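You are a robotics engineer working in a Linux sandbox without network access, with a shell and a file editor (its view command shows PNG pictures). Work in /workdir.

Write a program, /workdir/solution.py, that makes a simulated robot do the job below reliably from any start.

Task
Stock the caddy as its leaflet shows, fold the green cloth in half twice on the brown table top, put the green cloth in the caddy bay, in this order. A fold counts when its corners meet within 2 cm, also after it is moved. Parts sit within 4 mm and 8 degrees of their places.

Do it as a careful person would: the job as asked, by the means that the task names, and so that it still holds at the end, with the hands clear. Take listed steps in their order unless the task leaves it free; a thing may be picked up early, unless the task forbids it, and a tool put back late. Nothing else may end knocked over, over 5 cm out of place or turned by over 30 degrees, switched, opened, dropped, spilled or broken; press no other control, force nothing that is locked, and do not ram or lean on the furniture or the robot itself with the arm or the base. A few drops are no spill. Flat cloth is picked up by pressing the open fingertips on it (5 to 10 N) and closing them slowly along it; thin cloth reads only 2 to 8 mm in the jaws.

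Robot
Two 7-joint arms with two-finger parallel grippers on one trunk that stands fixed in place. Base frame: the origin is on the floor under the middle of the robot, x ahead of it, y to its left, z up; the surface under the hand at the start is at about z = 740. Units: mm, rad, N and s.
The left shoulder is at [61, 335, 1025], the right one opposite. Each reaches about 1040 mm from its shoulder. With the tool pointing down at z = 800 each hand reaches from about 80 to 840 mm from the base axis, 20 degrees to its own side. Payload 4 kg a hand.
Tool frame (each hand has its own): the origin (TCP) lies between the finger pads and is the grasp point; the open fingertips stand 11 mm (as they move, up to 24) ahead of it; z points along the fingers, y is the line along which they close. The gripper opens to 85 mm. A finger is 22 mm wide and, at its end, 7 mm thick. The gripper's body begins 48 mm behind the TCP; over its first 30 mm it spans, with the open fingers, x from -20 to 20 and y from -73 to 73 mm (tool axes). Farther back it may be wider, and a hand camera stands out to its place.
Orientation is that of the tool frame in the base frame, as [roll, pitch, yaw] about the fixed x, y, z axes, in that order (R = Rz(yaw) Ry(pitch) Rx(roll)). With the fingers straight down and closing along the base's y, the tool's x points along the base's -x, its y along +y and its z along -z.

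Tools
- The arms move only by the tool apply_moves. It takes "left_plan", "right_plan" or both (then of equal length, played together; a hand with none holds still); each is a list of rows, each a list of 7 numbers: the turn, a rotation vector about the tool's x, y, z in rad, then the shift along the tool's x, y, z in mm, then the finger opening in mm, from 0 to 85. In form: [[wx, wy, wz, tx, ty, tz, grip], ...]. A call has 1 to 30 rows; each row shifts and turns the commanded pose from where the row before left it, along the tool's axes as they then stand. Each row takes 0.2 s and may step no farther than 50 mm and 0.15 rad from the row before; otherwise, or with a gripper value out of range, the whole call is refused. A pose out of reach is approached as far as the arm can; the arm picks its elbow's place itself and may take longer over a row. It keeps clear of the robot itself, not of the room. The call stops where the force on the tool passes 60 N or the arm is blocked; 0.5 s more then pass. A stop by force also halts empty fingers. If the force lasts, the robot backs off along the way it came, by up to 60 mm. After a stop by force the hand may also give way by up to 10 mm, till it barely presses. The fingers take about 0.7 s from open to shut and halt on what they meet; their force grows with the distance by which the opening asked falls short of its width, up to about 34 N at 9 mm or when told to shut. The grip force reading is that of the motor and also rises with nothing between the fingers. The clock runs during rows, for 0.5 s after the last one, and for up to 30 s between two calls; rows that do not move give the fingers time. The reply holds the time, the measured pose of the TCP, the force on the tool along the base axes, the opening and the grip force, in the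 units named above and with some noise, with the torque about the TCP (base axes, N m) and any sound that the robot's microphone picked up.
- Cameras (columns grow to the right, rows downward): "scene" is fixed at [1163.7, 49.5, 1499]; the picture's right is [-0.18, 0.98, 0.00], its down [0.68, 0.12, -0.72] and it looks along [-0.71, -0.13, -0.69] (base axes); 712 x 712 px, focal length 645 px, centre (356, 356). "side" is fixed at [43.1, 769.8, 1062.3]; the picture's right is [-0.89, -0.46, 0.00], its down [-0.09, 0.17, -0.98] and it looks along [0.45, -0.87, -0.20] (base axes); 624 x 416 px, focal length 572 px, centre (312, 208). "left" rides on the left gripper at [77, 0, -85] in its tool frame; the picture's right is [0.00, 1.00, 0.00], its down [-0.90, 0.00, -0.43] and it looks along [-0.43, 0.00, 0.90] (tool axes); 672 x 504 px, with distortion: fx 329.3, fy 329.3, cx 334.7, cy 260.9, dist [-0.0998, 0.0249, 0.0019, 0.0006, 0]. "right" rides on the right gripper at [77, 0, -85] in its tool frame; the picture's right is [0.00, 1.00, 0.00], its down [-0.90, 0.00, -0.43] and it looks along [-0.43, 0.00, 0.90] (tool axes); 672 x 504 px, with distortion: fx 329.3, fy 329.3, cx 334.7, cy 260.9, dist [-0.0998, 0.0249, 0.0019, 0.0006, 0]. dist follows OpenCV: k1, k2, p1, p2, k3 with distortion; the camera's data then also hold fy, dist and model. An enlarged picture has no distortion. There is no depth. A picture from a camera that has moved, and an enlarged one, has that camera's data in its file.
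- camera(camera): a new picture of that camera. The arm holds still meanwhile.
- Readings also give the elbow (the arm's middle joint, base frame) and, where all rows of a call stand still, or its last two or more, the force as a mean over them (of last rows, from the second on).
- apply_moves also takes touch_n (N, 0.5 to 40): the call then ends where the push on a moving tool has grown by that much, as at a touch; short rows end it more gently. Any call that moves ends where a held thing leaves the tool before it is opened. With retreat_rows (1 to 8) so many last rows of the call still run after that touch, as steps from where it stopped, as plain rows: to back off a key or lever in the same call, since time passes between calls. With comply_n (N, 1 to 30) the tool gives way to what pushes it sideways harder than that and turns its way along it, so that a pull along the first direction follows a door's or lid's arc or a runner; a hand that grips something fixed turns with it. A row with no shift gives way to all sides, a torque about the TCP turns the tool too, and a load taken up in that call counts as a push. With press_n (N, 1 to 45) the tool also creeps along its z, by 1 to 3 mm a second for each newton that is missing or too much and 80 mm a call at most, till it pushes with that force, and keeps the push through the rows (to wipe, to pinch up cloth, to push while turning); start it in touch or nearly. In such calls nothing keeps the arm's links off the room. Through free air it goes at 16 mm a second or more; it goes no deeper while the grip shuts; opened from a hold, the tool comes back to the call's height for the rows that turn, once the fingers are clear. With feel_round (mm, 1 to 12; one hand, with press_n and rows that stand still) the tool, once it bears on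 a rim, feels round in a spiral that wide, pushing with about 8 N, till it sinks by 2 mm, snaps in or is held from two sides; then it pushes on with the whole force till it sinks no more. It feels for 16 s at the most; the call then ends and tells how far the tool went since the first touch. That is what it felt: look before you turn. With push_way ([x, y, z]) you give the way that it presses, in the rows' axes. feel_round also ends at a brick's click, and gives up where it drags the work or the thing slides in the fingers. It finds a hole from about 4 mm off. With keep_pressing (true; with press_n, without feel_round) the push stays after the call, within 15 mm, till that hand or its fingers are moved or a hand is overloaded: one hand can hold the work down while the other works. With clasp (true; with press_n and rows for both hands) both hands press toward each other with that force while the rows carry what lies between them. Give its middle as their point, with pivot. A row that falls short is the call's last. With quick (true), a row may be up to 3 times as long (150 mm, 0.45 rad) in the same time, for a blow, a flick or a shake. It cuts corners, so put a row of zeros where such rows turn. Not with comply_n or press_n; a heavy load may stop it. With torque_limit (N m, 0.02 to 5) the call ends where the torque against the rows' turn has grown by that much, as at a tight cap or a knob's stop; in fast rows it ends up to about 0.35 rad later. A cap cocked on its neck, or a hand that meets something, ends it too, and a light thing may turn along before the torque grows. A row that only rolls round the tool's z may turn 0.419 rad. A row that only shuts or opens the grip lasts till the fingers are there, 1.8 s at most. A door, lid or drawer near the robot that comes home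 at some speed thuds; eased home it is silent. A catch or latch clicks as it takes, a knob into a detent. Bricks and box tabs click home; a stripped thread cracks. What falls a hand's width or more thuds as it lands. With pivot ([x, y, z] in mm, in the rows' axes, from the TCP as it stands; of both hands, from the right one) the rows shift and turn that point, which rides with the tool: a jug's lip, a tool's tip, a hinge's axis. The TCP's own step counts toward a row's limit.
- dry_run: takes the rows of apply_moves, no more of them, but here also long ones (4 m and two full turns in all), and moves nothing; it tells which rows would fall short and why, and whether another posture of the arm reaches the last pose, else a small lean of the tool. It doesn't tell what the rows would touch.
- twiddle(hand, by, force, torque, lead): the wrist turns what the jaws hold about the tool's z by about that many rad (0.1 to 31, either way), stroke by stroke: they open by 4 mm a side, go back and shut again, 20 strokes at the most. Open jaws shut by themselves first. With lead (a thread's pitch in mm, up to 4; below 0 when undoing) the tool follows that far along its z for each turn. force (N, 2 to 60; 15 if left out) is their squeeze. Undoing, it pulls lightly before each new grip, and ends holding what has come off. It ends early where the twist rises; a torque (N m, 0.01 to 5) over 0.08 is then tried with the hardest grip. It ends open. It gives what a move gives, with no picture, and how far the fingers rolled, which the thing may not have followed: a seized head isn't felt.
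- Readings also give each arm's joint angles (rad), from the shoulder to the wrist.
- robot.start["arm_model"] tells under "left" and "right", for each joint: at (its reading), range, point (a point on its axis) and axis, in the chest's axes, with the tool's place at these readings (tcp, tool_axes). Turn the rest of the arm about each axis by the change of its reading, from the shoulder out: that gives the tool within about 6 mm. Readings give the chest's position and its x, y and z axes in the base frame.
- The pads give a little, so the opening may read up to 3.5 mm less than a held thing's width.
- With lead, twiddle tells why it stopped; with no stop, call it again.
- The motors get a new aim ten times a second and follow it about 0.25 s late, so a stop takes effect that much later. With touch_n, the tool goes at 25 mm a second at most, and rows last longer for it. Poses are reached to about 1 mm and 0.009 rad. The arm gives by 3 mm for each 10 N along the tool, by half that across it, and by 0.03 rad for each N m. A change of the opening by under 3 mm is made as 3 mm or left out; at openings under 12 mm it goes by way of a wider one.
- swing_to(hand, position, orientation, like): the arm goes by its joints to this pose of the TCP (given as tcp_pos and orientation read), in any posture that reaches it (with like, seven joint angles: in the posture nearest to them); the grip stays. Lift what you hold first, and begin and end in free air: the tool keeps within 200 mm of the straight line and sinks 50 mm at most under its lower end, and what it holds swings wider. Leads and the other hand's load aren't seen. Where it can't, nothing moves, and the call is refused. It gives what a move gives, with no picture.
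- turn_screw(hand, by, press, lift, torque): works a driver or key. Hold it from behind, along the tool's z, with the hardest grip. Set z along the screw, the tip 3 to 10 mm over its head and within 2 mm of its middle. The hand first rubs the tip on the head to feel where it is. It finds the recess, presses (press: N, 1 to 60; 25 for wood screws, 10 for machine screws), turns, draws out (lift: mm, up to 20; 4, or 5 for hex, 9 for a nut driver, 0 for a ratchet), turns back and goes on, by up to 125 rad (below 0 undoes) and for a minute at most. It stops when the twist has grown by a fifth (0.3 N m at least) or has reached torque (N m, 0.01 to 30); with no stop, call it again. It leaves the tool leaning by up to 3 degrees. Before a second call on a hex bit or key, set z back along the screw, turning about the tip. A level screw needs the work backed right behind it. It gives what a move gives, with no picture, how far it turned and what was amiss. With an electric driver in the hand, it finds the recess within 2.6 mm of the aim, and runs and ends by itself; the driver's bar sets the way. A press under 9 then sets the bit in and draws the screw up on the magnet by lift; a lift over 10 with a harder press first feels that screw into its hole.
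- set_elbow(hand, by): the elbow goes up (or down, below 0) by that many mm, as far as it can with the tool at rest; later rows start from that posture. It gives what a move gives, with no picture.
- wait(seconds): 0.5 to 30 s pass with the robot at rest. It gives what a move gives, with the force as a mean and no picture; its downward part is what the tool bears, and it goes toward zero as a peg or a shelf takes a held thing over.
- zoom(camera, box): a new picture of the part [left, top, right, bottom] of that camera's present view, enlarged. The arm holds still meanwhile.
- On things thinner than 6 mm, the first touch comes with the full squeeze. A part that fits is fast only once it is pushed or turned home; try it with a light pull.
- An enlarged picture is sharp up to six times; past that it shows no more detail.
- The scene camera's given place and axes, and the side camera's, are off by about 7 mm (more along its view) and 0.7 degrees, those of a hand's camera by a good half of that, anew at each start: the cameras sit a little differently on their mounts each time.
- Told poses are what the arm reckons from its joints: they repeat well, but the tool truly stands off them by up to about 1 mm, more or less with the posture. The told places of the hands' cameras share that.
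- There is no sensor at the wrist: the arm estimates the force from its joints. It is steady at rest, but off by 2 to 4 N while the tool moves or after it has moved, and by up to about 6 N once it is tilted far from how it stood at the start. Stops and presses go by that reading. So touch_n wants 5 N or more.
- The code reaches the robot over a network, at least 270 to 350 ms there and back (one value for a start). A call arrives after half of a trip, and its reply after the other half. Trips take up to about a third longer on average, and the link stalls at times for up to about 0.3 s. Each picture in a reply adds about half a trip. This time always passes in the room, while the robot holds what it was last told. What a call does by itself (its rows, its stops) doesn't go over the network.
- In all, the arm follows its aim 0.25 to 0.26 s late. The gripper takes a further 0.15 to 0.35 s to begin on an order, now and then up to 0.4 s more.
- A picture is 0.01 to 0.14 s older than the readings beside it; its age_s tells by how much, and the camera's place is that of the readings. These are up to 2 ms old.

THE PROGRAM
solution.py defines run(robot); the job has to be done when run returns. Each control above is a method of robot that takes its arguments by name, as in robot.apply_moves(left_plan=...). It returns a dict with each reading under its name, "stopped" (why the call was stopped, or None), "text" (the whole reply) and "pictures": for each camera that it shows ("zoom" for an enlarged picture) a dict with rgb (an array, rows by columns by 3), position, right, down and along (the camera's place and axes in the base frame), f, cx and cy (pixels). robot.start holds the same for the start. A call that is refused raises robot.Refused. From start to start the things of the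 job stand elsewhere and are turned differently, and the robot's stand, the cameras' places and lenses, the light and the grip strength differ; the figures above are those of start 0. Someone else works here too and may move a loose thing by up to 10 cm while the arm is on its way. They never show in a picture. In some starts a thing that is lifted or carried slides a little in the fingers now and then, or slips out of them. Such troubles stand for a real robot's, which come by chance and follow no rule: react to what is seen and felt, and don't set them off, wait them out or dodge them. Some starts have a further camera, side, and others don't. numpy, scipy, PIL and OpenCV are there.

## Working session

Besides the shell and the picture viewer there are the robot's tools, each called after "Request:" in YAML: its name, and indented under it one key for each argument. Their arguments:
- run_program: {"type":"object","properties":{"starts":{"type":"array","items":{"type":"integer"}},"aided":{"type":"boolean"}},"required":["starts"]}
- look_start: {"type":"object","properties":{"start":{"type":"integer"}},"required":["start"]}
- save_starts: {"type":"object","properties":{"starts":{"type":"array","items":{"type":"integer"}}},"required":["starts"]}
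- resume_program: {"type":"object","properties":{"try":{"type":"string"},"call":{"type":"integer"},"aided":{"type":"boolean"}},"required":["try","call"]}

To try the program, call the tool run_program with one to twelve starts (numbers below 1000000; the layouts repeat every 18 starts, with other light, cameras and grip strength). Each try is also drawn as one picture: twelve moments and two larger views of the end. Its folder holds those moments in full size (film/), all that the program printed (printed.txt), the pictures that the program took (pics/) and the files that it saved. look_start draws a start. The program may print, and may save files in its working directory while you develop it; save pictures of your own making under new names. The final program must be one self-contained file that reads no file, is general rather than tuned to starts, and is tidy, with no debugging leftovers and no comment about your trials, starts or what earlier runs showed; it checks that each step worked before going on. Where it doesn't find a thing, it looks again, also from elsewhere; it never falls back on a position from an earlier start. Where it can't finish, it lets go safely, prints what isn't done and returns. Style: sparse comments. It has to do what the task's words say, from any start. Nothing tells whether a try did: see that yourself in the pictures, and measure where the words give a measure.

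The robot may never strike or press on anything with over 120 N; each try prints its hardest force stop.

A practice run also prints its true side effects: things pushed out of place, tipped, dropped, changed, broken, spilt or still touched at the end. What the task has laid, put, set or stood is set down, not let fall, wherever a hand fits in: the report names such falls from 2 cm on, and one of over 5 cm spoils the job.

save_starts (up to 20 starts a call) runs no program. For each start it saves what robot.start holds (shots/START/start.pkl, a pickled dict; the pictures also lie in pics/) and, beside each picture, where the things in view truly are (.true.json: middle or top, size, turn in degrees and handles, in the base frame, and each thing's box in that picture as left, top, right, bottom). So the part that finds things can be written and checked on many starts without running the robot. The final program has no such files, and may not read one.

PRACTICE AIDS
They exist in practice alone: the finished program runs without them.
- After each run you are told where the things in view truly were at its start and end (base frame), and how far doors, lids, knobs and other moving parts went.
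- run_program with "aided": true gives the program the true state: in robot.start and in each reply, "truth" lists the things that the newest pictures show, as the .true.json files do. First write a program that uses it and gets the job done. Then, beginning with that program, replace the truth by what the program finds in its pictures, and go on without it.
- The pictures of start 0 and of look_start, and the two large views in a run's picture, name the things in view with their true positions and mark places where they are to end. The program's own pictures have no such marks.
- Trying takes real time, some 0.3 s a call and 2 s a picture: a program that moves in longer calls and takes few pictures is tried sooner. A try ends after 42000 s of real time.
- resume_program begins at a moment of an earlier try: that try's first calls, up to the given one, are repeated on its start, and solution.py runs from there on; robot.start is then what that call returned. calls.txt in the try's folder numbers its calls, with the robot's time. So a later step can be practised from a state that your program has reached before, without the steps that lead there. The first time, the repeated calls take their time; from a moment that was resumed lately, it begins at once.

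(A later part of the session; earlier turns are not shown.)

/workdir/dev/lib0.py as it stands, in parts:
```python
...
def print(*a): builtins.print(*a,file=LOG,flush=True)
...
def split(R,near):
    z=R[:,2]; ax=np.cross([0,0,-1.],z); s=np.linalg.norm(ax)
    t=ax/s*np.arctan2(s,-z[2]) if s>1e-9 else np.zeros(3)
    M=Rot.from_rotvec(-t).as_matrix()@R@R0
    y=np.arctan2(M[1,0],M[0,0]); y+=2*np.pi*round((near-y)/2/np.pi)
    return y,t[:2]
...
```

Request:
run_program:
  starts: [198,200,202,204,206,207,208,209,210,211]
  aided: true

```text
start 198: the program ran to its end; ended at 229 s after 105 calls; force stops 0; side effects: none; picture: runs/024_start198/film.png
truly, at the start (base frame, mm): blue caddy middle [570.0, -308.0, 773.0], turned -90.0 degrees; filler tub middle [717.0, -27.0, 761.0], turned 116.0 degrees; roller sleeve middle [702.0, -115.0, 778.0], turned -26.0 degrees; stain bottle middle [401.0, -156.0, 773.0], turned 150.0 degrees; green cloth middle [548.0, 122.0, 741.0], its own corners [[386.0, -67.0, 741.0], [691.0, -67.0, 741.0], [699.0, 297.0, 741.0], [394.0, 298.0, 741.0]], 100% lying open; brown table top top [680.0, 225.0, 740.0], turned -90.0 degrees; caddy bay top [605.0, -308.0, 746.0], turned -90.0 degrees; white mailer right inner wall middle [490.0, 387.0, 741.0], turned to 0.0 degrees (shut 90.0, open 0.0)
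truly, at the end (base frame, mm): blue caddy middle [570.0, -308.0, 773.0], turned -90.0 degrees; filler tub middle [717.0, -27.0, 761.0], turned 116.0 degrees; roller sleeve middle [702.0, -115.0, 778.0], turned -26.0 degrees; stain bottle middle [401.0, -156.0, 773.0], turned 150.0 degrees; green cloth middle [544.0, 132.0, 743.0], its own corners [[425.0, -71.0, 741.0], [684.0, -37.0, 741.0], [661.0, 317.0, 741.0], [391.0, 285.0, 741.0]], 89% lying open; brown table top top [680.0, 225.0, 740.0], turned -90.0 degrees; caddy bay top [605.0, -308.0, 746.0], turned -90.0 degrees; white mailer right inner wall middle [490.0, 387.0, 741.0], turned to 0.0 degrees (shut 90.0, open 0.0); white mailer right outer wall middle [490.0, 452.0, 741.0], turned to -0.0 degrees (shut 90.0, open 0.0); white mailer right front ear middle [405.0, 460.0, 741.0], turned to -0.0 degrees (shut 90.0, open 0.0); white mailer right lid wing middle [661.0, 471.0, 741.0], turned to 0.0 degrees (shut 90.0, open 0.0); white mailer middle [490.0, 570.0, 741.0], turned -90.0 degrees; white mailer back wall middle [576.0, 570.0, 741.0], turned to -0.0 degrees (shut 90.0, open 0.0); white mailer front wall middle [404.0, 570.0, 741.0], turned to 0.0 degrees (shut 90.0, open 0.0); white mailer lid middle [660.0, 570.0, 741.0], turned to -0.0 degrees (shut 90.0, open 0.0); leaflet middle [870.0, -93.0, 873.0], turned -91.0 degrees
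truly, parts that move: white mailer right inner wall turns from 90 (shut) to 0 (open) degrees: 0 at the start, 0 to 0 on the way, 0 at the end; white mailer right front ear turns from 90 (shut) to 0 (open) degrees: -0 at the start, -0 to -0 on the way, -0 at the end; white mailer front wall turns from 90 (shut) to 0 (open) degrees: 0 at the start, 0 to 0 on the way, 0 at the end; white mailer right outer wall turns from 90 (shut) to 0 (open) degrees: -0 at the start, -0 to -0 on the way, -0 at the end; white mailer right wall top turns from 90 (shut) to 0 (open) degrees: 0 at the start, 0 to 0 on the way, 0 at the end; white mailer right back ear turns from 90 (shut) to 0 (open) degrees: 0 at the start, 0 to 0 on the way, 0 at the end; white mailer left front ear turns from 90 (shut) to 0 (open) degrees: -0 at the start, -0 to -0 on the way, -0 at the end; white mailer back wall turns from 90 (shut) to 0 (open) degrees: -0 at the start, -0 to -0 on the way, -0 at the end

start 200: the program ran to its end; ended at 234 s after 103 calls; force stops 0; side effects: none; picture: runs/024_start200/film.png
truly, at the start (base frame, mm): blue caddy middle [559.0, -338.0, 773.0], turned 87.0 degrees; filler tub middle [486.0, -115.0, 761.0], turned -24.0 degrees; roller sleeve middle [725.0, -141.0, 778.0], turned 81.0 degrees; stain bottle middle [561.0, -146.0, 773.0], turned -150.0 degrees; green cloth middle [531.0, 128.0, 741.0], its own corners [[332.0, -22.0, 741.0], [630.0, -87.0, 741.0], [716.0, 267.0, 741.0], [418.0, 332.0, 741.0]], 100% lying open; brown table top top [680.0, 225.0, 740.0], turned -90.0 degrees; caddy bay top [524.0, -336.0, 746.0], turned 87.0 degrees; white mailer right inner wall middle [490.0, 387.0, 741.0], turned to 0.0 degrees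 (shut 90.0, open 0.0)
truly, at the end (base frame, mm): blue caddy middle [559.0, -338.0, 773.0], turned 87.0 degrees; filler tub middle [486.0, -115.0, 761.0], turned -24.0 degrees; roller sleeve middle [725.0, -141.0, 778.0], turned 81.0 degrees; stain bottle middle [561.0, -146.0, 773.0], turned -150.0 degrees; green cloth middle [542.0, 122.0, 743.0], its own corners [[364.0, -31.0, 741.0], [626.0, -91.0, 741.0], [714.0, 263.0, 741.0], [451.0, 320.0, 741.0]], 93% lying open; brown table top top [680.0, 225.0, 740.0], turned -90.0 degrees; caddy bay top [524.0, -336.0, 746.0], turned 87.0 degrees; white mailer right inner wall middle [490.0, 387.0, 741.0], turned to 0.0 degrees (shut 90.0, open 0.0); white mailer right wall top middle [490.0, 419.0, 741.0], turned to 0.0 degrees (shut 90.0, open 0.0); white mailer right back ear middle [574.0, 460.0, 741.0], turned to 0.0 degrees (shut 90.0, open 0.0); white mailer right outer wall middle [490.0, 452.0, 741.0], turned to -0.0 degrees (shut 90.0, open 0.0); white mailer right lid wing middle [661.0, 472.0, 741.0], turned to 0.0 degrees (shut 90.0, open 0.0); white mailer right front ear middle [405.0, 460.0, 741.0], turned to -0.0 degrees (shut 90.0, open 0.0); white mailer back wall middle [576.0, 570.0, 741.0], turned to -0.0 degrees (shut 90.0, open 0.0); white mailer middle [490.0, 570.0, 741.0], turned -90.0 degrees; white mailer lid middle [660.0, 570.0, 741.0], turned to -0.0 degrees (shut 90.0, open 0.0)
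truly, parts that move: white mailer right inner wall turns from 90 (shut) to 0 (open) degrees: 0 at the start, 0 to 0 on the way, 0 at the end; white mailer right front ear turns from 90 (shut) to 0 (open) degrees: -0 at the start, -0 to -0 on the way, -0 at the end; white mailer front wall turns from 90 (shut) to 0 (open) degrees: 0 at the start, 0 to 0 on the way, 0 at the end; white mailer right outer wall turns from 90 (shut) to 0 (open) degrees: -0 at the start, -0 to -0 on the way, -0 at the end; white mailer right wall top turns from 90 (shut) to 0 (open) degrees: 0 at the start, 0 to 0 on the way, 0 at the end; white mailer right back ear turns from 90 (shut) to 0 (open) degrees: 0 at the start, 0 to 0 on the way, 0 at the end; white mailer left front ear turns from 90 (shut) to 0 (open) degrees: -0 at the start, -0 to -0 on the way, -0 at the end; white mailer back wall turns from 90 (shut) to 0 (open) degrees: -0 at the start, -0 to -0 on the way, -0 at the end

start 202: the program ran to its end; ended at 234 s after 116 calls; force stops 0; side effects: none; picture: runs/024_start202/film.png
truly, at the start (base frame, mm): blue caddy middle [513.0, -364.0, 773.0], turned -91.0 degrees; filler tub middle [706.0, -125.0, 761.0], turned 80.0 degrees; roller sleeve middle [653.0, -205.0, 778.0], turned -27.0 degrees; stain bottle middle [496.0, -170.0, 773.0], turned 81.0 degrees; green cloth middle [586.0, 98.0, 741.0], its own corners [[415.0, -83.0, 741.0], [719.0, -98.0, 741.0], [746.0, 266.0, 741.0], [441.0, 281.0, 741.0]], 100% lying open; brown table top top [680.0, 175.0, 740.0], turned -90.0 degrees; caddy bay top [548.0, -364.0, 746.0], turned -91.0 degrees; white mailer right inner wall middle [490.0, 337.0, 741.0], turned to 0.0 degrees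 (shut 90.0, open 0.0)
truly, at the end (base frame, mm): blue caddy middle [513.0, -364.0, 773.0], turned -91.0 degrees; filler tub middle [706.0, -125.0, 761.0], turned 80.0 degrees; roller sleeve middle [653.0, -205.0, 778.0], turned -27.0 degrees; stain bottle middle [496.0, -170.0, 773.0], turned 81.0 degrees; green cloth middle [585.0, 99.0, 743.0], its own corners [[435.0, -91.0, 741.0], [721.0, -79.0, 741.0], [718.0, 280.0, 741.0], [445.0, 266.0, 741.0]], 93% lying open; brown table top top [680.0, 175.0, 740.0], turned -90.0 degrees; caddy bay top [548.0, -364.0, 746.0], turned -91.0 degrees; white mailer right inner wall middle [490.0, 337.0, 741.0], turned to 0.0 degrees (shut 90.0, open 0.0); white mailer right wall top middle [490.0, 369.0, 741.0], turned to 0.0 degrees (shut 90.0, open 0.0); white mailer right back ear middle [575.0, 410.0, 741.0], turned to 0.0 degrees (shut 90.0, open 0.0); white mailer right outer wall middle [490.0, 402.0, 741.0], turned to -0.0 degrees (shut 90.0, open 0.0); white mailer right lid wing middle [661.0, 422.0, 741.0], turned to 0.0 degrees (shut 90.0, open 0.0); white mailer right front ear middle [405.0, 410.0, 741.0], turned to -0.0 degrees (shut 90.0, open 0.0); white mailer back wall middle [576.0, 520.0, 741.0], turned to -0.0 degrees (shut 90.0, open 0.0); leaflet middle [877.0, -108.0, 873.0], turned -96.0 degrees; white mailer lid middle [660.0, 520.0, 741.0], turned to -0.0 degrees (shut 90.0, open 0.0)
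truly, parts that move: white mailer right inner wall turns from 90 (shut) to 0 (open) degrees: 0 at the start, 0 to 0 on the way, 0 at the end; white mailer front wall turns from 90 (shut) to 0 (open) degrees: 0 at the start, 0 to 0 on the way, 0 at the end; white mailer right front ear turns from 90 (shut) to 0 (open) degrees: -0 at the start, -0 to -0 on the way, -0 at the end; white mailer right outer wall turns from 90 (shut) to 0 (open) degrees: -0 at the start, -0 to -0 on the way, -0 at the end; white mailer left front ear turns from 90 (shut) to 0 (open) degrees: -0 at the start, -0 to -0 on the way, -0 at the end; white mailer right wall top turns from 90 (shut) to 0 (open) degrees: 0 at the start, 0 to 0 on the way, 0 at the end; white mailer left outer wall turns from 90 (shut) to 0 (open) degrees: -0 at the start, -0 to -0 on the way, -0 at the end; white mailer back wall turns from 90 (shut) to 0 (open) degrees: -0 at the start, -0 to -0 on the way, -0 at the end

start 204: the program ran to its end; ended at 232 s after 103 calls; force stops 0; side effects: none; picture: runs/024_start204/film.png
truly, at the start (base frame, mm): blue caddy middle [521.0, -358.0, 773.0], turned -84.0 degrees; filler tub middle [379.0, -185.0, 761.0], turned -3.0 degrees; roller sleeve middle [668.0, -192.0, 778.0], turned 33.0 degrees; stain bottle middle [540.0, -196.0, 773.0], turned -97.0 degrees; green cloth middle [526.0, 93.0, 741.0], its own corners [[371.0, -101.0, 741.0], [676.0, -91.0, 741.0], [672.0, 274.0, 741.0], [367.0, 264.0, 741.0]], 100% lying open; brown table top top [680.0, 175.0, 740.0], turned -90.0 degrees; caddy bay top [556.0, -354.0, 746.0], turned -84.0 degrees; white mailer right inner wall middle [490.0, 337.0, 741.0], turned to 0.0 degrees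 (shut 90.0, open 0.0); white mailer right wall top middle [490.0, 369.0, 741.0], turned to 0.0 degrees (shut 90.0, open 0.0)
truly, at the end (base frame, mm): blue caddy middle [521.0, -358.0, 773.0], turned -84.0 degrees; filler tub middle [379.0, -185.0, 761.0], turned -3.0 degrees; roller sleeve middle [668.0, -192.0, 778.0], turned 33.0 degrees; stain bottle middle [540.0, -196.0, 773.0], turned -97.0 degrees; green cloth middle [535.0, 92.0, 744.0], its own corners [[410.0, -106.0, 741.0], [674.0, -78.0, 741.0], [640.0, 281.0, 741.0], [414.0, 258.0, 741.0]], 85% lying open; brown table top top [680.0, 175.0, 740.0], turned -90.0 degrees; caddy bay top [556.0, -354.0, 746.0], turned -84.0 degrees; white mailer right inner wall middle [490.0, 337.0, 741.0], turned to 0.0 degrees (shut 90.0, open 0.0); white mailer right wall top middle [490.0, 369.0, 741.0], turned to 0.0 degrees (shut 90.0, open 0.0); white mailer right lid wing middle [661.0, 422.0, 741.0], turned to 0.0 degrees (shut 90.0, open 0.0); white mailer front wall middle [404.0, 520.0, 741.0], turned to 0.0 degrees (shut 90.0, open 0.0); leaflet middle [855.0, -109.0, 873.0], turned -98.0 degrees; white mailer tuck flap middle [741.0, 520.0, 741.0], turned to -0.0 degrees (shut 90.0, open 0.0); white mailer left outer wall middle [490.0, 638.0, 741.0], turned to -0.0 degrees (shut 90.0, open 0.0); white mailer left front ear middle [405.0, 630.0, 741.0], turned to -0.0 degrees (shut 90.0, open 0.0)
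truly, parts that move: white mailer right inner wall turns from 90 (shut) to 0 (open) degrees: 0 at the start, 0 to 0 on the way, 0 at the end; white mailer right wall top turns from 90 (shut) to 0 (open) degrees: 0 at the start, 0 to 0 on the way, 0 at the end; white mailer front wall turns from 90 (shut) to 0 (open) degrees: 0 at the start, 0 to 0 on the way, 0 at the end; white mailer right front ear turns from 90 (shut) to 0 (open) degrees: -0 at the start, -0 to -0 on the way, -0 at the end; white mailer right outer wall turns from 90 (shut) to 0 (open) degrees: -0 at the start, -0 to -0 on the way, -0 at the end; white mailer left outer wall turns from 90 (shut) to 0 (open) degrees: -0 at the start, -0 to -0 on the way, -0 at the end; white mailer back wall turns from 90 (shut) to 0 (open) degrees: -0 at the start, -0 to -0 on the way, -0 at the end; white mailer right back ear turns from 90 (shut) to 0 (open) degrees: 0 at the start, 0 to 0 on the way, 0 at the end

start 206: the program ran to its end; ended at 262 s after 116 calls; force stops 0; side effects: none; picture: runs/024_start206/film.png
truly, at the start (base frame, mm): blue caddy middle [556.0, -333.0, 773.0], turned -90.0 degrees; filler tub middle [455.0, -171.0, 761.0], turned -71.0 degrees; roller sleeve middle [569.0, -161.0, 778.0], turned -18.0 degrees; stain bottle middle [690.0, -115.0, 773.0], turned -45.0 degrees; green cloth middle [534.0, 130.0, 741.0], its own corners [[397.0, -77.0, 741.0], [700.0, -40.0, 741.0], [664.0, 323.0, 741.0], [361.0, 286.0, 741.0]], 100% lying open; brown table top top [680.0, 225.0, 740.0], turned -90.0 degrees; caddy bay top [591.0, -334.0, 746.0], turned -90.0 degrees; white mailer right inner wall middle [490.0, 387.0, 741.0], turned to 0.0 degrees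 (shut 90.0, open 0.0); white mailer right wall top middle [490.0, 419.0, 741.0], turned to 0.0 degrees (shut 90.0, open 0.0); white mailer right outer wall middle [490.0, 452.0, 741.0], turned to -0.0 degrees (shut 90.0, open 0.0); white mailer right back ear middle [575.0, 460.0, 741.0], turned to 0.0 degrees (shut 90.0, open 0.0); white mailer right front ear middle [405.0, 460.0, 741.0], turned to -0.0 degrees (shut 90.0, open 0.0); leaflet middle [844.0, -114.0, 873.0], turned -90.0 degrees; white mailer right lid wing middle [661.0, 471.0, 741.0], turned to 0.0 degrees (shut 90.0, open 0.0)
truly, at the end (base frame, mm): blue caddy middle [556.0, -333.0, 773.0], turned -90.0 degrees; filler tub middle [455.0, -171.0, 761.0], turned -71.0 degrees; roller sleeve middle [569.0, -161.0, 778.0], turned -18.0 degrees; stain bottle middle [690.0, -115.0, 773.0], turned -45.0 degrees; green cloth middle [544.0, 123.0, 742.0], its own corners [[447.0, -88.0, 741.0], [680.0, -49.0, 741.0], [667.0, 314.0, 741.0], [368.0, 264.0, 741.0]], 93% lying open; brown table top top [680.0, 225.0, 740.0], turned -90.0 degrees; caddy bay top [591.0, -334.0, 746.0], turned -90.0 degrees; white mailer right inner wall middle [490.0, 387.0, 741.0], turned to 0.0 degrees (shut 90.0, open 0.0); white mailer right wall top middle [490.0, 419.0, 741.0], turned to 0.0 degrees (shut 90.0, open 0.0); white mailer right outer wall middle [490.0, 452.0, 741.0], turned to -0.0 degrees (shut 90.0, open 0.0); white mailer right back ear middle [575.0, 460.0, 741.0], turned to 0.0 degrees (shut 90.0, open 0.0); white mailer right front ear middle [405.0, 460.0, 741.0], turned to -0.0 degrees (shut 90.0, open 0.0); white mailer right lid wing middle [661.0, 471.0, 741.0], turned to 0.0 degrees (shut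 90.0, open 0.0); leaflet middle [844.0, -114.0, 873.0], turned -90.0 degrees; white mailer middle [490.0, 570.0, 741.0], turned -90.0 degrees; white mailer back wall middle [576.0, 570.0, 741.0], turned to -0.0 degrees (shut 90.0, open 0.0)
truly, parts that move: white mailer right inner wall turns from 90 (shut) to 0 (open) degrees: 0 at the start, 0 to 0 on the way, 0 at the end; white mailer right wall top turns from 90 (shut) to 0 (open) degrees: 0 at the start, 0 to 0 on the way, 0 at the end; white mailer right outer wall turns from 90 (shut) to 0 (open) degrees: -0 at the start, -0 to -0 on the way, -0 at the end; white mailer right back ear turns from 90 (shut) to 0 (open) degrees: 0 at the start, 0 to 0 on the way, 0 at the end; white mailer right front ear turns from 90 (shut) to 0 (open) degrees: -0 at the start, -0 to -0 on the way, -0 at the end; white mailer right lid wing turns from 90 (shut) to 0 (open) degrees: 0 at the start, 0 to 0 on the way, 0 at the end; white mailer front wall turns from 90 (shut) to 0 (open) degrees: 0 at the start, 0 to 0 on the way, 0 at the end; white mailer left front ear turns from 90 (shut) to 0 (open) degrees: -0 at the start, -0 to -0 on the way, -0 at the end

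start 207: the program ran to its end; ended at 226 s after 103 calls; force stops 0; side effects: none; picture: runs/024_start207/film.png
truly, at the start (base frame, mm): blue caddy middle [604.0, -321.0, 773.0], turned -92.0 degrees; filler tub middle [782.0, -122.0, 761.0], turned 38.0 degrees; roller sleeve middle [479.0, -118.0, 778.0], turned 3.0 degrees; stain bottle middle [594.0, -117.0, 773.0], turned 131.0 degrees; green cloth middle [594.0, 123.0, 741.0], its own corners [[485.0, -100.0, 741.0], [780.0, -24.0, 741.0], [697.0, 331.0, 741.0], [402.0, 255.0, 741.0]], 100% lying open; brown table top top [730.0, 225.0, 740.0], turned -90.0 degrees; caddy bay top [639.0, -322.0, 746.0], turned -92.0 degrees; white mailer right inner wall middle [540.0, 387.0, 741.0], turned to 0.0 degrees (shut 90.0, open 0.0)
truly, at the end (base frame, mm): blue caddy middle [604.0, -321.0, 773.0], turned -92.0 degrees; filler tub middle [782.0, -122.0, 761.0], turned 38.0 degrees; roller sleeve middle [479.0, -118.0, 778.0], turned 3.0 degrees; stain bottle middle [594.0, -117.0, 773.0], turned 131.0 degrees; green cloth middle [586.0, 120.0, 743.0], its own corners [[502.0, -103.0, 741.0], [762.0, -21.0, 741.0], [674.0, 325.0, 741.0], [409.0, 251.0, 741.0]], 93% lying open; brown table top top [730.0, 225.0, 740.0], turned -90.0 degrees; caddy bay top [639.0, -322.0, 746.0], turned -92.0 degrees; white mailer right inner wall middle [540.0, 387.0, 741.0], turned to 0.0 degrees (shut 90.0, open 0.0); white mailer right outer wall middle [540.0, 452.0, 741.0], turned to -0.0 degrees (shut 90.0, open 0.0); white mailer right back ear middle [624.0, 460.0, 741.0], turned to 0.0 degrees (shut 90.0, open 0.0); white mailer right front ear middle [455.0, 460.0, 741.0], turned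 to -0.0 degrees (shut 90.0, open 0.0); white mailer right lid wing middle [711.0, 472.0, 741.0], turned to 0.0 degrees (shut 90.0, open 0.0); white mailer middle [540.0, 570.0, 741.0], turned -90.0 degrees; leaflet middle [939.0, -76.0, 873.0], turned -87.0 degrees; white mailer back wall middle [626.0, 570.0, 741.0], turned to -0.0 degrees (shut 90.0, open 0.0); white mailer front wall middle [454.0, 570.0, 741.0], turned to 0.0 degrees (shut 90.0, open 0.0)
truly, parts that move: white mailer right inner wall turns from 90 (shut) to 0 (open) degrees: 0 at the start, 0 to 0 on the way, 0 at the end; white mailer right front ear turns from 90 (shut) to 0 (open) degrees: -0 at the start, -0 to -0 on the way, -0 at the end; white mailer front wall turns from 90 (shut) to 0 (open) degrees: 0 at the start, 0 to 0 on the way, 0 at the end; white mailer right outer wall turns from 90 (shut) to 0 (open) degrees: -0 at the start, -0 to -0 on the way, -0 at the end; white mailer right wall top turns from 90 (shut) to 0 (open) degrees: 0 at the start, 0 to 0 on the way, 0 at the end; white mailer left front ear turns from 90 (shut) to 0 (open) degrees: -0 at the start, -0 to -0 on the way, -0 at the end; white mailer right back ear turns from 90 (shut) to 0 (open) degrees: 0 at the start, 0 to 0 on the way, 0 at the end; white mailer back wall turns from 90 (shut) to 0 (open) degrees: -0 at the start, -0 to -0 on the way, -0 at the end

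start 208: the program ran to its end; ended at 238 s after 116 calls; force stops 0; side effects: none; picture: runs/024_start208/film.png
truly, at the start (base frame, mm): blue caddy middle [553.0, -318.0, 773.0], turned -89.0 degrees; filler tub middle [372.0, -129.0, 761.0], turned 5.0 degrees; roller sleeve middle [582.0, -113.0, 778.0], turned -75.0 degrees; stain bottle middle [433.0, -138.0, 773.0], turned -106.0 degrees; green cloth middle [544.0, 156.0, 741.0], its own corners [[371.0, -24.0, 741.0], [676.0, -41.0, 741.0], [705.0, 323.0, 741.0], [400.0, 340.0, 741.0]], 100% lying open; brown table top top [680.0, 225.0, 740.0], turned -90.0 degrees; caddy bay top [588.0, -318.0, 746.0], turned -89.0 degrees; white mailer right inner wall middle [490.0, 387.0, 741.0], turned to 0.0 degrees (shut 90.0, open 0.0); white mailer right wall top middle [490.0, 419.0, 741.0], turned to 0.0 degrees (shut 90.0, open 0.0)
truly, at the end (base frame, mm): blue caddy middle [553.0, -318.0, 773.0], turned -89.0 degrees; filler tub middle [372.0, -129.0, 761.0], turned 5.0 degrees; roller sleeve middle [582.0, -113.0, 778.0], turned -75.0 degrees; stain bottle middle [433.0, -138.0, 773.0], turned -106.0 degrees; green cloth middle [511.0, 155.0, 743.0], its own corners [[377.0, -37.0, 741.0], [650.0, -27.0, 741.0], [627.0, 336.0, 741.0], [370.0, 322.0, 741.0]], 90% lying open; brown table top top [680.0, 225.0, 740.0], turned -90.0 degrees; caddy bay top [588.0, -318.0, 746.0], turned -89.0 degrees; white mailer right inner wall middle [490.0, 387.0, 741.0], turned to 0.0 degrees (shut 90.0, open 0.0); white mailer right wall top middle [490.0, 419.0, 741.0], turned to 0.0 degrees (shut 90.0, open 0.0); white mailer right outer wall middle [490.0, 452.0, 741.0], turned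 to -0.0 degrees (shut 90.0, open 0.0); white mailer right back ear middle [574.0, 460.0, 741.0], turned to 0.0 degrees (shut 90.0, open 0.0); white mailer right front ear middle [405.0, 460.0, 741.0], turned to -0.0 degrees (shut 90.0, open 0.0); white mailer right lid wing middle [661.0, 472.0, 741.0], turned to 0.0 degrees (shut 90.0, open 0.0); white mailer middle [490.0, 570.0, 741.0], turned -90.0 degrees; white mailer back wall middle [576.0, 570.0, 741.0], turned to -0.0 degrees (shut 90.0, open 0.0); white mailer front wall middle [404.0, 570.0, 741.0], turned to 0.0 degrees (shut 90.0, open 0.0)
truly, parts that move: white mailer right inner wall turns from 90 (shut) to 0 (open) degrees: 0 at the start, 0 to 0 on the way, 0 at the end; white mailer right wall top turns from 90 (shut) to 0 (open) degrees: 0 at the start, 0 to 0 on the way, 0 at the end; white mailer right front ear turns from 90 (shut) to 0 (open) degrees: -0 at the start, -0 to -0 on the way, -0 at the end; white mailer front wall turns from 90 (shut) to 0 (open) degrees: 0 at the start, 0 to 0 on the way, 0 at the end; white mailer right outer wall turns from 90 (shut) to 0 (open) degrees: -0 at the start, -0 to -0 on the way, -0 at the end; white mailer right back ear turns from 90 (shut) to 0 (open) degrees: 0 at the start, 0 to 0 on the way, 0 at the end; white mailer left front ear turns from 90 (shut) to 0 (open) degrees: -0 at the start, -0 to -0 on the way, -0 at the end; white mailer back wall turns from 90 (shut) to 0 (open) degrees: -0 at the start, -0 to -0 on the way, -0 at the end

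start 209: the program ran to its end; ended at 229 s after 103 calls; force stops 0; side effects: none; picture: runs/024_start209/film.png
truly, at the start (base frame, mm): blue caddy middle [550.0, -361.0, 773.0], turned -89.0 degrees; filler tub middle [467.0, -205.0, 761.0], turned -88.0 degrees; roller sleeve middle [606.0, -198.0, 778.0], turned -101.0 degrees; stain bottle middle [400.0, -214.0, 773.0], turned 140.0 degrees; green cloth middle [550.0, 95.0, 741.0], its own corners [[424.0, -119.0, 741.0], [724.0, -66.0, 741.0], [670.0, 294.0, 741.0], [369.0, 242.0, 741.0]], 100% lying open; brown table top top [680.0, 175.0, 740.0], turned -90.0 degrees; caddy bay top [585.0, -360.0, 746.0], turned -89.0 degrees; white mailer right inner wall middle [490.0, 337.0, 741.0], turned to 0.0 degrees (shut 90.0, open 0.0); white mailer right wall top middle [490.0, 369.0, 741.0], turned to 0.0 degrees (shut 90.0, open 0.0); white mailer right outer wall middle [490.0, 402.0, 741.0], turned to -0.0 degrees (shut 90.0, open 0.0); white mailer right front ear middle [405.0, 410.0, 741.0], turned to -0.0 degrees (shut 90.0, open 0.0)
truly, at the end (base frame, mm): blue caddy middle [550.0, -361.0, 773.0], turned -89.0 degrees; filler tub middle [467.0, -205.0, 761.0], turned -88.0 degrees; roller sleeve middle [606.0, -198.0, 778.0], turned -101.0 degrees; stain bottle middle [400.0, -214.0, 773.0], turned 140.0 degrees; green cloth middle [526.0, 88.0, 743.0], its own corners [[434.0, -132.0, 741.0], [700.0, -52.0, 741.0], [609.0, 296.0, 741.0], [373.0, 229.0, 741.0]], 89% lying open; brown table top top [680.0, 175.0, 740.0], turned -90.0 degrees; caddy bay top [585.0, -360.0, 746.0], turned -89.0 degrees; white mailer right inner wall middle [490.0, 337.0, 741.0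], turned to 0.0 degrees (shut 90.0, open 0.0); white mailer right wall top middle [490.0, 369.0, 741.0], turned to 0.0 degrees (shut 90.0, open 0.0); white mailer right outer wall middle [490.0, 402.0, 741.0], turned to -0.0 degrees (shut 90.0, open 0.0); white mailer right back ear middle [575.0, 410.0, 741.0], turned to 0.0 degrees (shut 90.0, open 0.0); white mailer right front ear middle [405.0, 410.0, 741.0], turned to -0.0 degrees (shut 90.0, open 0.0); white mailer right lid wing middle [661.0, 422.0, 741.0], turned to 0.0 degrees (shut 90.0, open 0.0); white mailer middle [490.0, 520.0, 741.0], turned -90.0 degrees; white mailer back wall middle [576.0, 520.0, 741.0], turned to -0.0 degrees (shut 90.0, open 0.0); white mailer front wall middle [404.0, 520.0, 741.0], turned to 0.0 degrees (shut 90.0, open 0.0)
truly, parts that move: white mailer right inner wall turns from 90 (shut) to 0 (open) degrees: 0 at the start, 0 to 0 on the way, 0 at the end; white mailer right wall top turns from 90 (shut) to 0 (open) degrees: 0 at the start, 0 to 0 on the way, 0 at the end; white mailer right outer wall turns from 90 (shut) to 0 (open) degrees: -0 at the start, -0 to -0 on the way, -0 at the end; white mailer right front ear turns from 90 (shut) to 0 (open) degrees: -0 at the start, -0 to -0 on the way, -0 at the end; white mailer front wall turns from 90 (shut) to 0 (open) degrees: 0 at the start, 0 to 0 on the way, 0 at the end; white mailer left front ear turns from 90 (shut) to 0 (open) degrees: -0 at the start, -0 to -0 on the way, -0 at the end; white mailer left outer wall turns from 90 (shut) to 0 (open) degrees: -0 at the start, -0 to -0 on the way, -0 at the end; white mailer back wall turns from 90 (shut) to 0 (open) degrees: -0 at the start, -0 to -0 on the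 way, -0 at the end

start 210: the program ran to its end; ended at 244 s after 116 calls; force stops 0; side effects: none; picture: runs/024_start210/film.png
truly, at the start (base frame, mm): blue caddy middle [587.0, -319.0, 773.0], turned -94.0 degrees; filler tub middle [425.0, -130.0, 761.0], turned 13.0 degrees; roller sleeve middle [685.0, -116.0, 778.0], turned 152.0 degrees; stain bottle middle [605.0, -159.0, 773.0], turned -123.0 degrees; green cloth middle [539.0, 150.0, 741.0], its own corners [[426.0, -71.0, 741.0], [722.0, 0.0, 741.0], [646.0, 356.0, 741.0], [349.0, 286.0, 741.0]], 100% lying open; brown table top top [680.0, 225.0, 740.0], turned -90.0 degrees; caddy bay top [622.0, -321.0, 746.0], turned -94.0 degrees; white mailer right inner wall middle [490.0, 387.0, 741.0], turned to 0.0 degrees (shut 90.0, open 0.0); white mailer right wall top middle [490.0, 419.0, 741.0], turned to 0.0 degrees (shut 90.0, open 0.0); leaflet middle [903.0, -122.0, 873.0], turned -94.0 degrees
truly, at the end (base frame, mm): blue caddy middle [587.0, -319.0, 773.0], turned -94.0 degrees; filler tub middle [425.0, -130.0, 761.0], turned 13.0 degrees; roller sleeve middle [685.0, -116.0, 778.0], turned 152.0 degrees; stain bottle middle [605.0, -159.0, 773.0], turned -123.0 degrees; green cloth middle [541.0, 146.0, 742.0], its own corners [[429.0, -65.0, 741.0], [703.0, -15.0, 741.0], [642.0, 342.0, 741.0], [373.0, 292.0, 741.0]], 95% lying open; brown table top top [680.0, 225.0, 740.0], turned -90.0 degrees; caddy bay top [622.0, -321.0, 746.0], turned -94.0 degrees; white mailer right inner wall middle [490.0, 387.0, 741.0], turned to 0.0 degrees (shut 90.0, open 0.0); white mailer right wall top middle [490.0, 419.0, 741.0], turned to 0.0 degrees (shut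 90.0, open 0.0); white mailer right outer wall middle [490.0, 452.0, 741.0], turned to -0.0 degrees (shut 90.0, open 0.0); white mailer right back ear middle [574.0, 460.0, 741.0], turned to 0.0 degrees (shut 90.0, open 0.0); white mailer right front ear middle [405.0, 460.0, 741.0], turned to -0.0 degrees (shut 90.0, open 0.0); white mailer right lid wing middle [661.0, 472.0, 741.0], turned to 0.0 degrees (shut 90.0, open 0.0); white mailer middle [490.0, 570.0, 741.0], turned -90.0 degrees; white mailer back wall middle [576.0, 570.0, 741.0], turned to -0.0 degrees (shut 90.0, open 0.0); white mailer front wall middle [404.0, 570.0, 741.0], turned to 0.0 degrees (shut 90.0, open 0.0)
truly, parts that move: white mailer right inner wall turns from 90 (shut) to 0 (open) degrees: 0 at the start, 0 to 0 on the way, 0 at the end; white mailer right wall top turns from 90 (shut) to 0 (open) degrees: 0 at the start, 0 to 0 on the way, 0 at the end; white mailer right front ear turns from 90 (shut) to 0 (open) degrees: -0 at the start, -0 to -0 on the way, -0 at the end; white mailer front wall turns from 90 (shut) to 0 (open) degrees: 0 at the start, 0 to 0 on the way, 0 at the end; white mailer right outer wall turns from 90 (shut) to 0 (open) degrees: -0 at the start, -0 to -0 on the way, -0 at the end; white mailer right back ear turns from 90 (shut) to 0 (open) degrees: 0 at the start, 0 to 0 on the way, 0 at the end; white mailer left front ear turns from 90 (shut) to 0 (open) degrees: -0 at the start, -0 to -0 on the way, -0 at the end; white mailer back wall turns from 90 (shut) to 0 (open) degrees: -0 at the start, -0 to -0 on the way, -0 at the end

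start 211: the program ran to its end; ended at 237 s after 116 calls; force stops 0; side effects: none; picture: runs/024_start211/film.png
truly, at the start (base frame, mm): blue caddy middle [600.0, -366.0, 773.0], turned -93.0 degrees; filler tub middle [566.0, -213.0, 761.0], turned -97.0 degrees; roller sleeve middle [642.0, -174.0, 778.0], turned 138.0 degrees; stain bottle middle [476.0, -198.0, 773.0], turned 135.0 degrees; green cloth middle [586.0, 109.0, 741.0], its own corners [[454.0, -101.0, 741.0], [756.0, -57.0, 741.0], [711.0, 305.0, 741.0], [409.0, 261.0, 741.0]], 100% lying open; brown table top top [730.0, 175.0, 740.0], turned -90.0 degrees; caddy bay top [635.0, -368.0, 746.0], turned -93.0 degrees
truly, at the end (base frame, mm): blue caddy middle [600.0, -366.0, 773.0], turned -93.0 degrees; filler tub middle [566.0, -213.0, 761.0], turned -97.0 degrees; roller sleeve middle [642.0, -174.0, 778.0], turned 138.0 degrees; stain bottle middle [476.0, -198.0, 773.0], turned 135.0 degrees; green cloth middle [586.0, 103.0, 742.0], its own corners [[492.0, -116.0, 741.0], [749.0, -56.0, 741.0], [699.0, 301.0, 741.0], [404.0, 239.0, 741.0]], 97% lying open; brown table top top [730.0, 175.0, 740.0], turned -90.0 degrees; caddy bay top [635.0, -368.0, 746.0], turned -93.0 degrees; white mailer right inner wall middle [540.0, 337.0, 741.0], turned to 0.0 degrees (shut 90.0, open 0.0); white mailer right wall top middle [540.0, 369.0, 741.0], turned to 0.0 degrees (shut 90.0, open 0.0); white mailer right outer wall middle [540.0, 402.0, 741.0], turned to -0.0 degrees (shut 90.0, open 0.0); white mailer right back ear middle [625.0, 410.0, 741.0], turned to 0.0 degrees (shut 90.0, open 0.0); white mailer right front ear middle [455.0, 410.0, 741.0],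 turned to -0.0 degrees (shut 90.0, open 0.0); white mailer right lid wing middle [711.0, 422.0, 741.0], turned to 0.0 degrees (shut 90.0, open 0.0); white mailer middle [540.0, 520.0, 741.0], turned -90.0 degrees; white mailer back wall middle [626.0, 520.0, 741.0], turned to -0.0 degrees (shut 90.0, open 0.0); white mailer front wall middle [454.0, 520.0, 741.0], turned to 0.0 degrees (shut 90.0, open 0.0)
truly, parts that move: white mailer front wall turns from 90 (shut) to 0 (open) degrees: 0 at the start, 0 to 0 on the way, 0 at the end; white mailer right front ear turns from 90 (shut) to 0 (open) degrees: -0 at the start, -0 to -0 on the way, -0 at the end; white mailer left front ear turns from 90 (shut) to 0 (open) degrees: -0 at the start, -0 to -0 on the way, -0 at the end; white mailer right outer wall turns from 90 (shut) to 0 (open) degrees: -0 at the start, -0 to -0 on the way, -0 at the end; white mailer right wall top turns from 90 (shut) to 0 (open) degrees: 0 at the start, 0 to 0 on the way, 0 at the end; white mailer right inner wall turns from 90 (shut) to 0 (open) degrees: 0 at the start, 0 to 0 on the way, 0 at the end; white mailer left outer wall turns from 90 (shut) to 0 (open) degrees: -0 at the start, -0 to -0 on the way, -0 at the end; white mailer back wall turns from 90 (shut) to 0 (open) degrees: -0 at the start, -0 to -0 on the way, -0 at the end
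```

```bash
cd /workdir; grep -h ERR runs/024_*/log.txt | cut -c1-100; python3 - <<'E'
import glob,numpy as np
print('start n hand open F off | len0 mom tilt | d1 len1 | d2 len2 | w len3 top')
for r in sorted(glob.glob('runs/024_*')):
    for l in open(r+'/log.txt'):
        if l.startswith('TRIAL'):
            p=l.split()[1:]
            if float(p[5])>292: print(r[-3:],*p[:-1])
E
```

```text
start n hand open F off | len0 mom tilt | d1 len1 | d2 len2 | w len3 top
198 0 left 45 6 -8 305.0 -42.6 3.6 7.8 272.0 15.1 266.0 2.1 300.0 749.0
198 0 right 45 6 0 305.0 -312.6 1.6 -1.6 267.0 -2.7 255.0 2.3 293.1 749.0
198 1 left 38 10 8 300.0 30.8 3.6 -13.8 270.0 -16.5 255.0 2.7 298.2 756.0
198 1 right 38 10 8 293.1 -112.5 3.6 -16.0 260.0 -14.7 250.0 2.7 284.3 756.0
198 2 left 60 10 0 298.2 179.6 3.6 -0.3 234.0 1.4 220.0 2.7 297.0 757.0
198 3 left 60 6 4 297.0 29.6 1.6 -3.5 227.5 -3.5 211.3 3.6 286.3 760.0
200 0 left 38 6 -8 305.0 119.5 3.6 -1.1 273.1 -1.8 259.8 2.3 300.7 747.0
200 0 right 38 6 4 305.0 240.3 -0.6 0.2 272.9 1.3 255.6 2.3 299.4 747.0
200 1 left 45 6 4 300.7 -17.7 1.6 -2.5 271.3 -1.2 256.0 2.3 302.0 755.0
200 1 right 45 6 0 299.4 276.5 0.4 -2.7 268.3 -0.9 252.9 2.1 281.0 755.0
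200 2 left 52 10 -4 302.0 -262.7 1.6 -2.5 239.5 -0.7 230.8 2.9 297.5 756.0
200 3 left 60 6 8 297.5 -319.8 -0.6 2.4 235.8 0.9 228.8 2.9 265.9 763.0
202 0 left 60 10 4 305.4 -49.3 1.6 -5.9 254.1 -6.5 240.0 2.3 297.1 751.0
202 0 right 60 10 -4 304.4 268.9 -1.6 4.0 259.1 7.9 249.0 10.8 300.0 751.0
202 1 left 60 6 -8 297.1 -45.6 -3.6 -1.3 239.3 5.2 223.1 3.2 296.4 756.0
202 1 right 60 6 4 300.0 253.1 1.6 5.4 236.4 0.9 231.2 2.3 277.3 756.0
202 2 left 38 6 -4 296.4 -110.3 -1.6 2.4 266.1 0.7 255.0 2.3 284.6 760.0
202 7 left 52 10 -4 294.4 -19.9 -1.6 3.0 235.4 1.4 226.3 2.3 273.4 758.0
204 0 left 52 10 8 305.2 -32.4 1.6 -2.3 270.0 0.1 255.0 2.1 299.1 757.0
204 0 right 52 10 -4 305.2 221.7 -1.6 0.0 265.1 -3.5 251.0 2.4 271.0 757.0
204 1 left 60 6 -8 299.1 171.3 -1.6 10.1 218.1 11.8 198.0 2.7 292.0 753.0
206 0 left 52 10 -4 305.3 198.1 -2.6 -0.9 264.6 -0.9 254.4 2.8 300.5 755.0
206 0 right 52 10 8 305.3 245.8 1.6 -8.3 262.6 -8.6 245.5 10.8 276.2 755.0
206 1 left 45 6 -8 300.5 -50.9 1.6 1.0 269.1 -1.0 256.3 2.0 302.3 755.0
206 2 left 38 6 0 302.3 -280.0 0.4 0.0 268.2 -0.2 255.0 2.4 302.0 755.0
206 3 left 52 6 8 302.0 31.6 5.6 -3.1 265.7 0.1 256.5 2.0 301.5 755.0
206 4 left 60 10 0 301.5 385.4 0.6 -1.7 251.4 -8.4 243.0 10.4 303.8 755.0
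206 5 left 38 10 4 303.8 66.0 -0.6 -1.1 271.7 -0.7 252.7 2.0 288.0 756.0
206 7 left 60 6 0 302.4 142.6 1.6 -2.5 255.3 -4.8 244.3 10.0 303.2 757.0
207 0 left 60 6 0 304.6 25.9 -0.6 -0.5 242.3 -0.2 225.4 3.5 301.8 757.0
207 0 right 60 6 0 304.6 -112.9 5.6 -7.7 261.7 -8.0 247.0 10.8 273.4 757.0
207 1 left 38 10 8 301.8 26.6 -1.6 -14.8 269.8 -16.1 255.7 2.4 301.2 753.0
207 2 left 52 6 0 301.2 7.1 1.6 -1.6 244.1 -3.4 228.7 2.7 272.4 758.0
207 3 right 45 10 0 292.2 177.8 5.6 -6.5 245.1 -8.4 234.4 2.7 267.9 758.0
208 0 left 38 6 -4 305.5 -255.0 -0.4 0.2 270.4 0.3 254.4 2.4 303.2 753.0
208 0 right 38 6 -4 305.5 -83.8 1.6 -0.1 269.3 -1.7 253.3 2.8 285.2 753.0
208 1 left 60 10 8 303.2 296.8 -0.6 -13.3 236.3 -16.0 221.1 2.8 273.1 757.0
209 0 left 38 10 0 305.5 336.9 4.6 -0.8 273.7 -0.2 255.0 2.4 301.8 749.0
209 0 right 38 10 8 304.6 108.7 1.6 -14.8 264.9 -18.1 256.1 2.0 291.8 749.0
209 1 left 60 6 -8 301.8 304.4 1.6 5.8 223.9 6.7 212.3 2.8 293.8 753.0
209 2 left 38 6 0 293.8 152.3 3.6 -1.4 270.4 -1.1 254.0 2.4 289.7 760.0
209 2 right 38 6 -8 298.0 -285.6 1.6 1.1 261.4 -3.7 252.2 2.0 274.0 760.0
210 0 left 45 10 -8 305.1 -313.5 -1.6 -0.9 272.2 -1.7 255.0 2.5 284.3 754.0
210 0 right 45 10 0 304.4 10.5 1.6 -0.2 269.0 0.1 251.8 2.5 299.3 754.0
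210 1 right 45 6 -8 299.3 -113.9 0.6 1.1 269.3 -2.5 253.7 2.1 289.9 761.0
210 7 right 38 6 -8 301.9 -163.2 -0.6 -1.3 264.4 -3.5 254.7 2.1 278.5 756.0
211 0 left 45 10 4 305.2 487.3 4.6 -1.7 270.8 0.1 255.3 2.3 301.7 750.0
211 0 right 45 10 0 305.2 730.5 3.6 -2.0 267.9 -3.1 252.3 2.0 299.3 750.0
211 1 left 52 10 -8 301.7 492.5 1.6 6.2 247.6 7.5 231.5 2.7 289.3 756.0
211 1 right 52 10 8 299.3 524.2 3.6 -1.5 271.9 -0.6 258.8 2.0 272.3 756.0
211 4 left 60 10 -4 293.3 210.7 3.6 -1.0 248.9 -5.9 244.1 10.5 280.5 762.0
```

```bash
cd /workdir && ls && ls src dev runs | head -120 && wc -l src/* && cat dev/build.sh
```

```text
__pycache__
dev
pics
runs
shots
solution.py
src
start0
dev:
a.png
ab.py
b.png
build.sh
data.py
e1.py
e2.py
e3.py
e4.py
e5.py
e6.py
e7.py
g_fold_017.py
g_fold_020.py
g_fold_021.py
g_fold_022.py
geo.py
kin.py
left.png
lg.py
lib0.py
libx.py
mont.py
pm.py
pm2.py
right.png
scene0.png
scene1.png
shim.py
t1.py
t10.py
t11.py
t12.py
t13.py
t14.py
t15.py
t16.py
t17.py
t18.py
t19.py
t2.py
t20.py
t21.py
t22.py
t23.py
t24.py
t25.py
t26.py
t27.py
t28.py
t29.py
t3.py
t30.py
t31.py
t32.py
t33.py
t34.py
t35.py
t36.py
t37.py
t4.py
t5.py
t6.py
t7.py
t8.py
t9.py
tab.py
x1.py
x2.py
x3.py
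x4.py
x5.py
x6.py
x7.py
x8.py
x9.py

runs:
002_start16
003_start6
004_start10
004_start12
004_start6
005_start6
006_start10
006_start12
006_start6
007_start0
007_start10
007_start12
007_start6
007_start7
007_start8
008_start0
008_start10
008_start12
008_start6
008_start7
008_start8
009_start0
009_start10
009_start11
009_start12
009_start13
009_start16
009_start17
009_start2
009_start3
009_start4
009_start6
009_start8
010_start0
010_start10
010_start11
010_start12
010_start13
010_start17
010_start2
010_start3
   61 src/a_head.py
  132 src/b_view.py
  102 src/c_caddy.py
  154 src/d_parts.py
  128 src/d_sheet.py
  206 src/e_arm.py
  380 src/f_stock.py
  294 src/g_fold.py
   22 src/h_main.py
 1479 total
#!/bin/bash
# build.sh exp.py : dev build
cd /workdir; cat src/[a-y]_*.py dev/shim.py "$@" > solution.py; python3 -m pyflakes solution.py 2>/dev/null | head; python3 -c "compile(open('solution.py').read(),'s','exec')"
```

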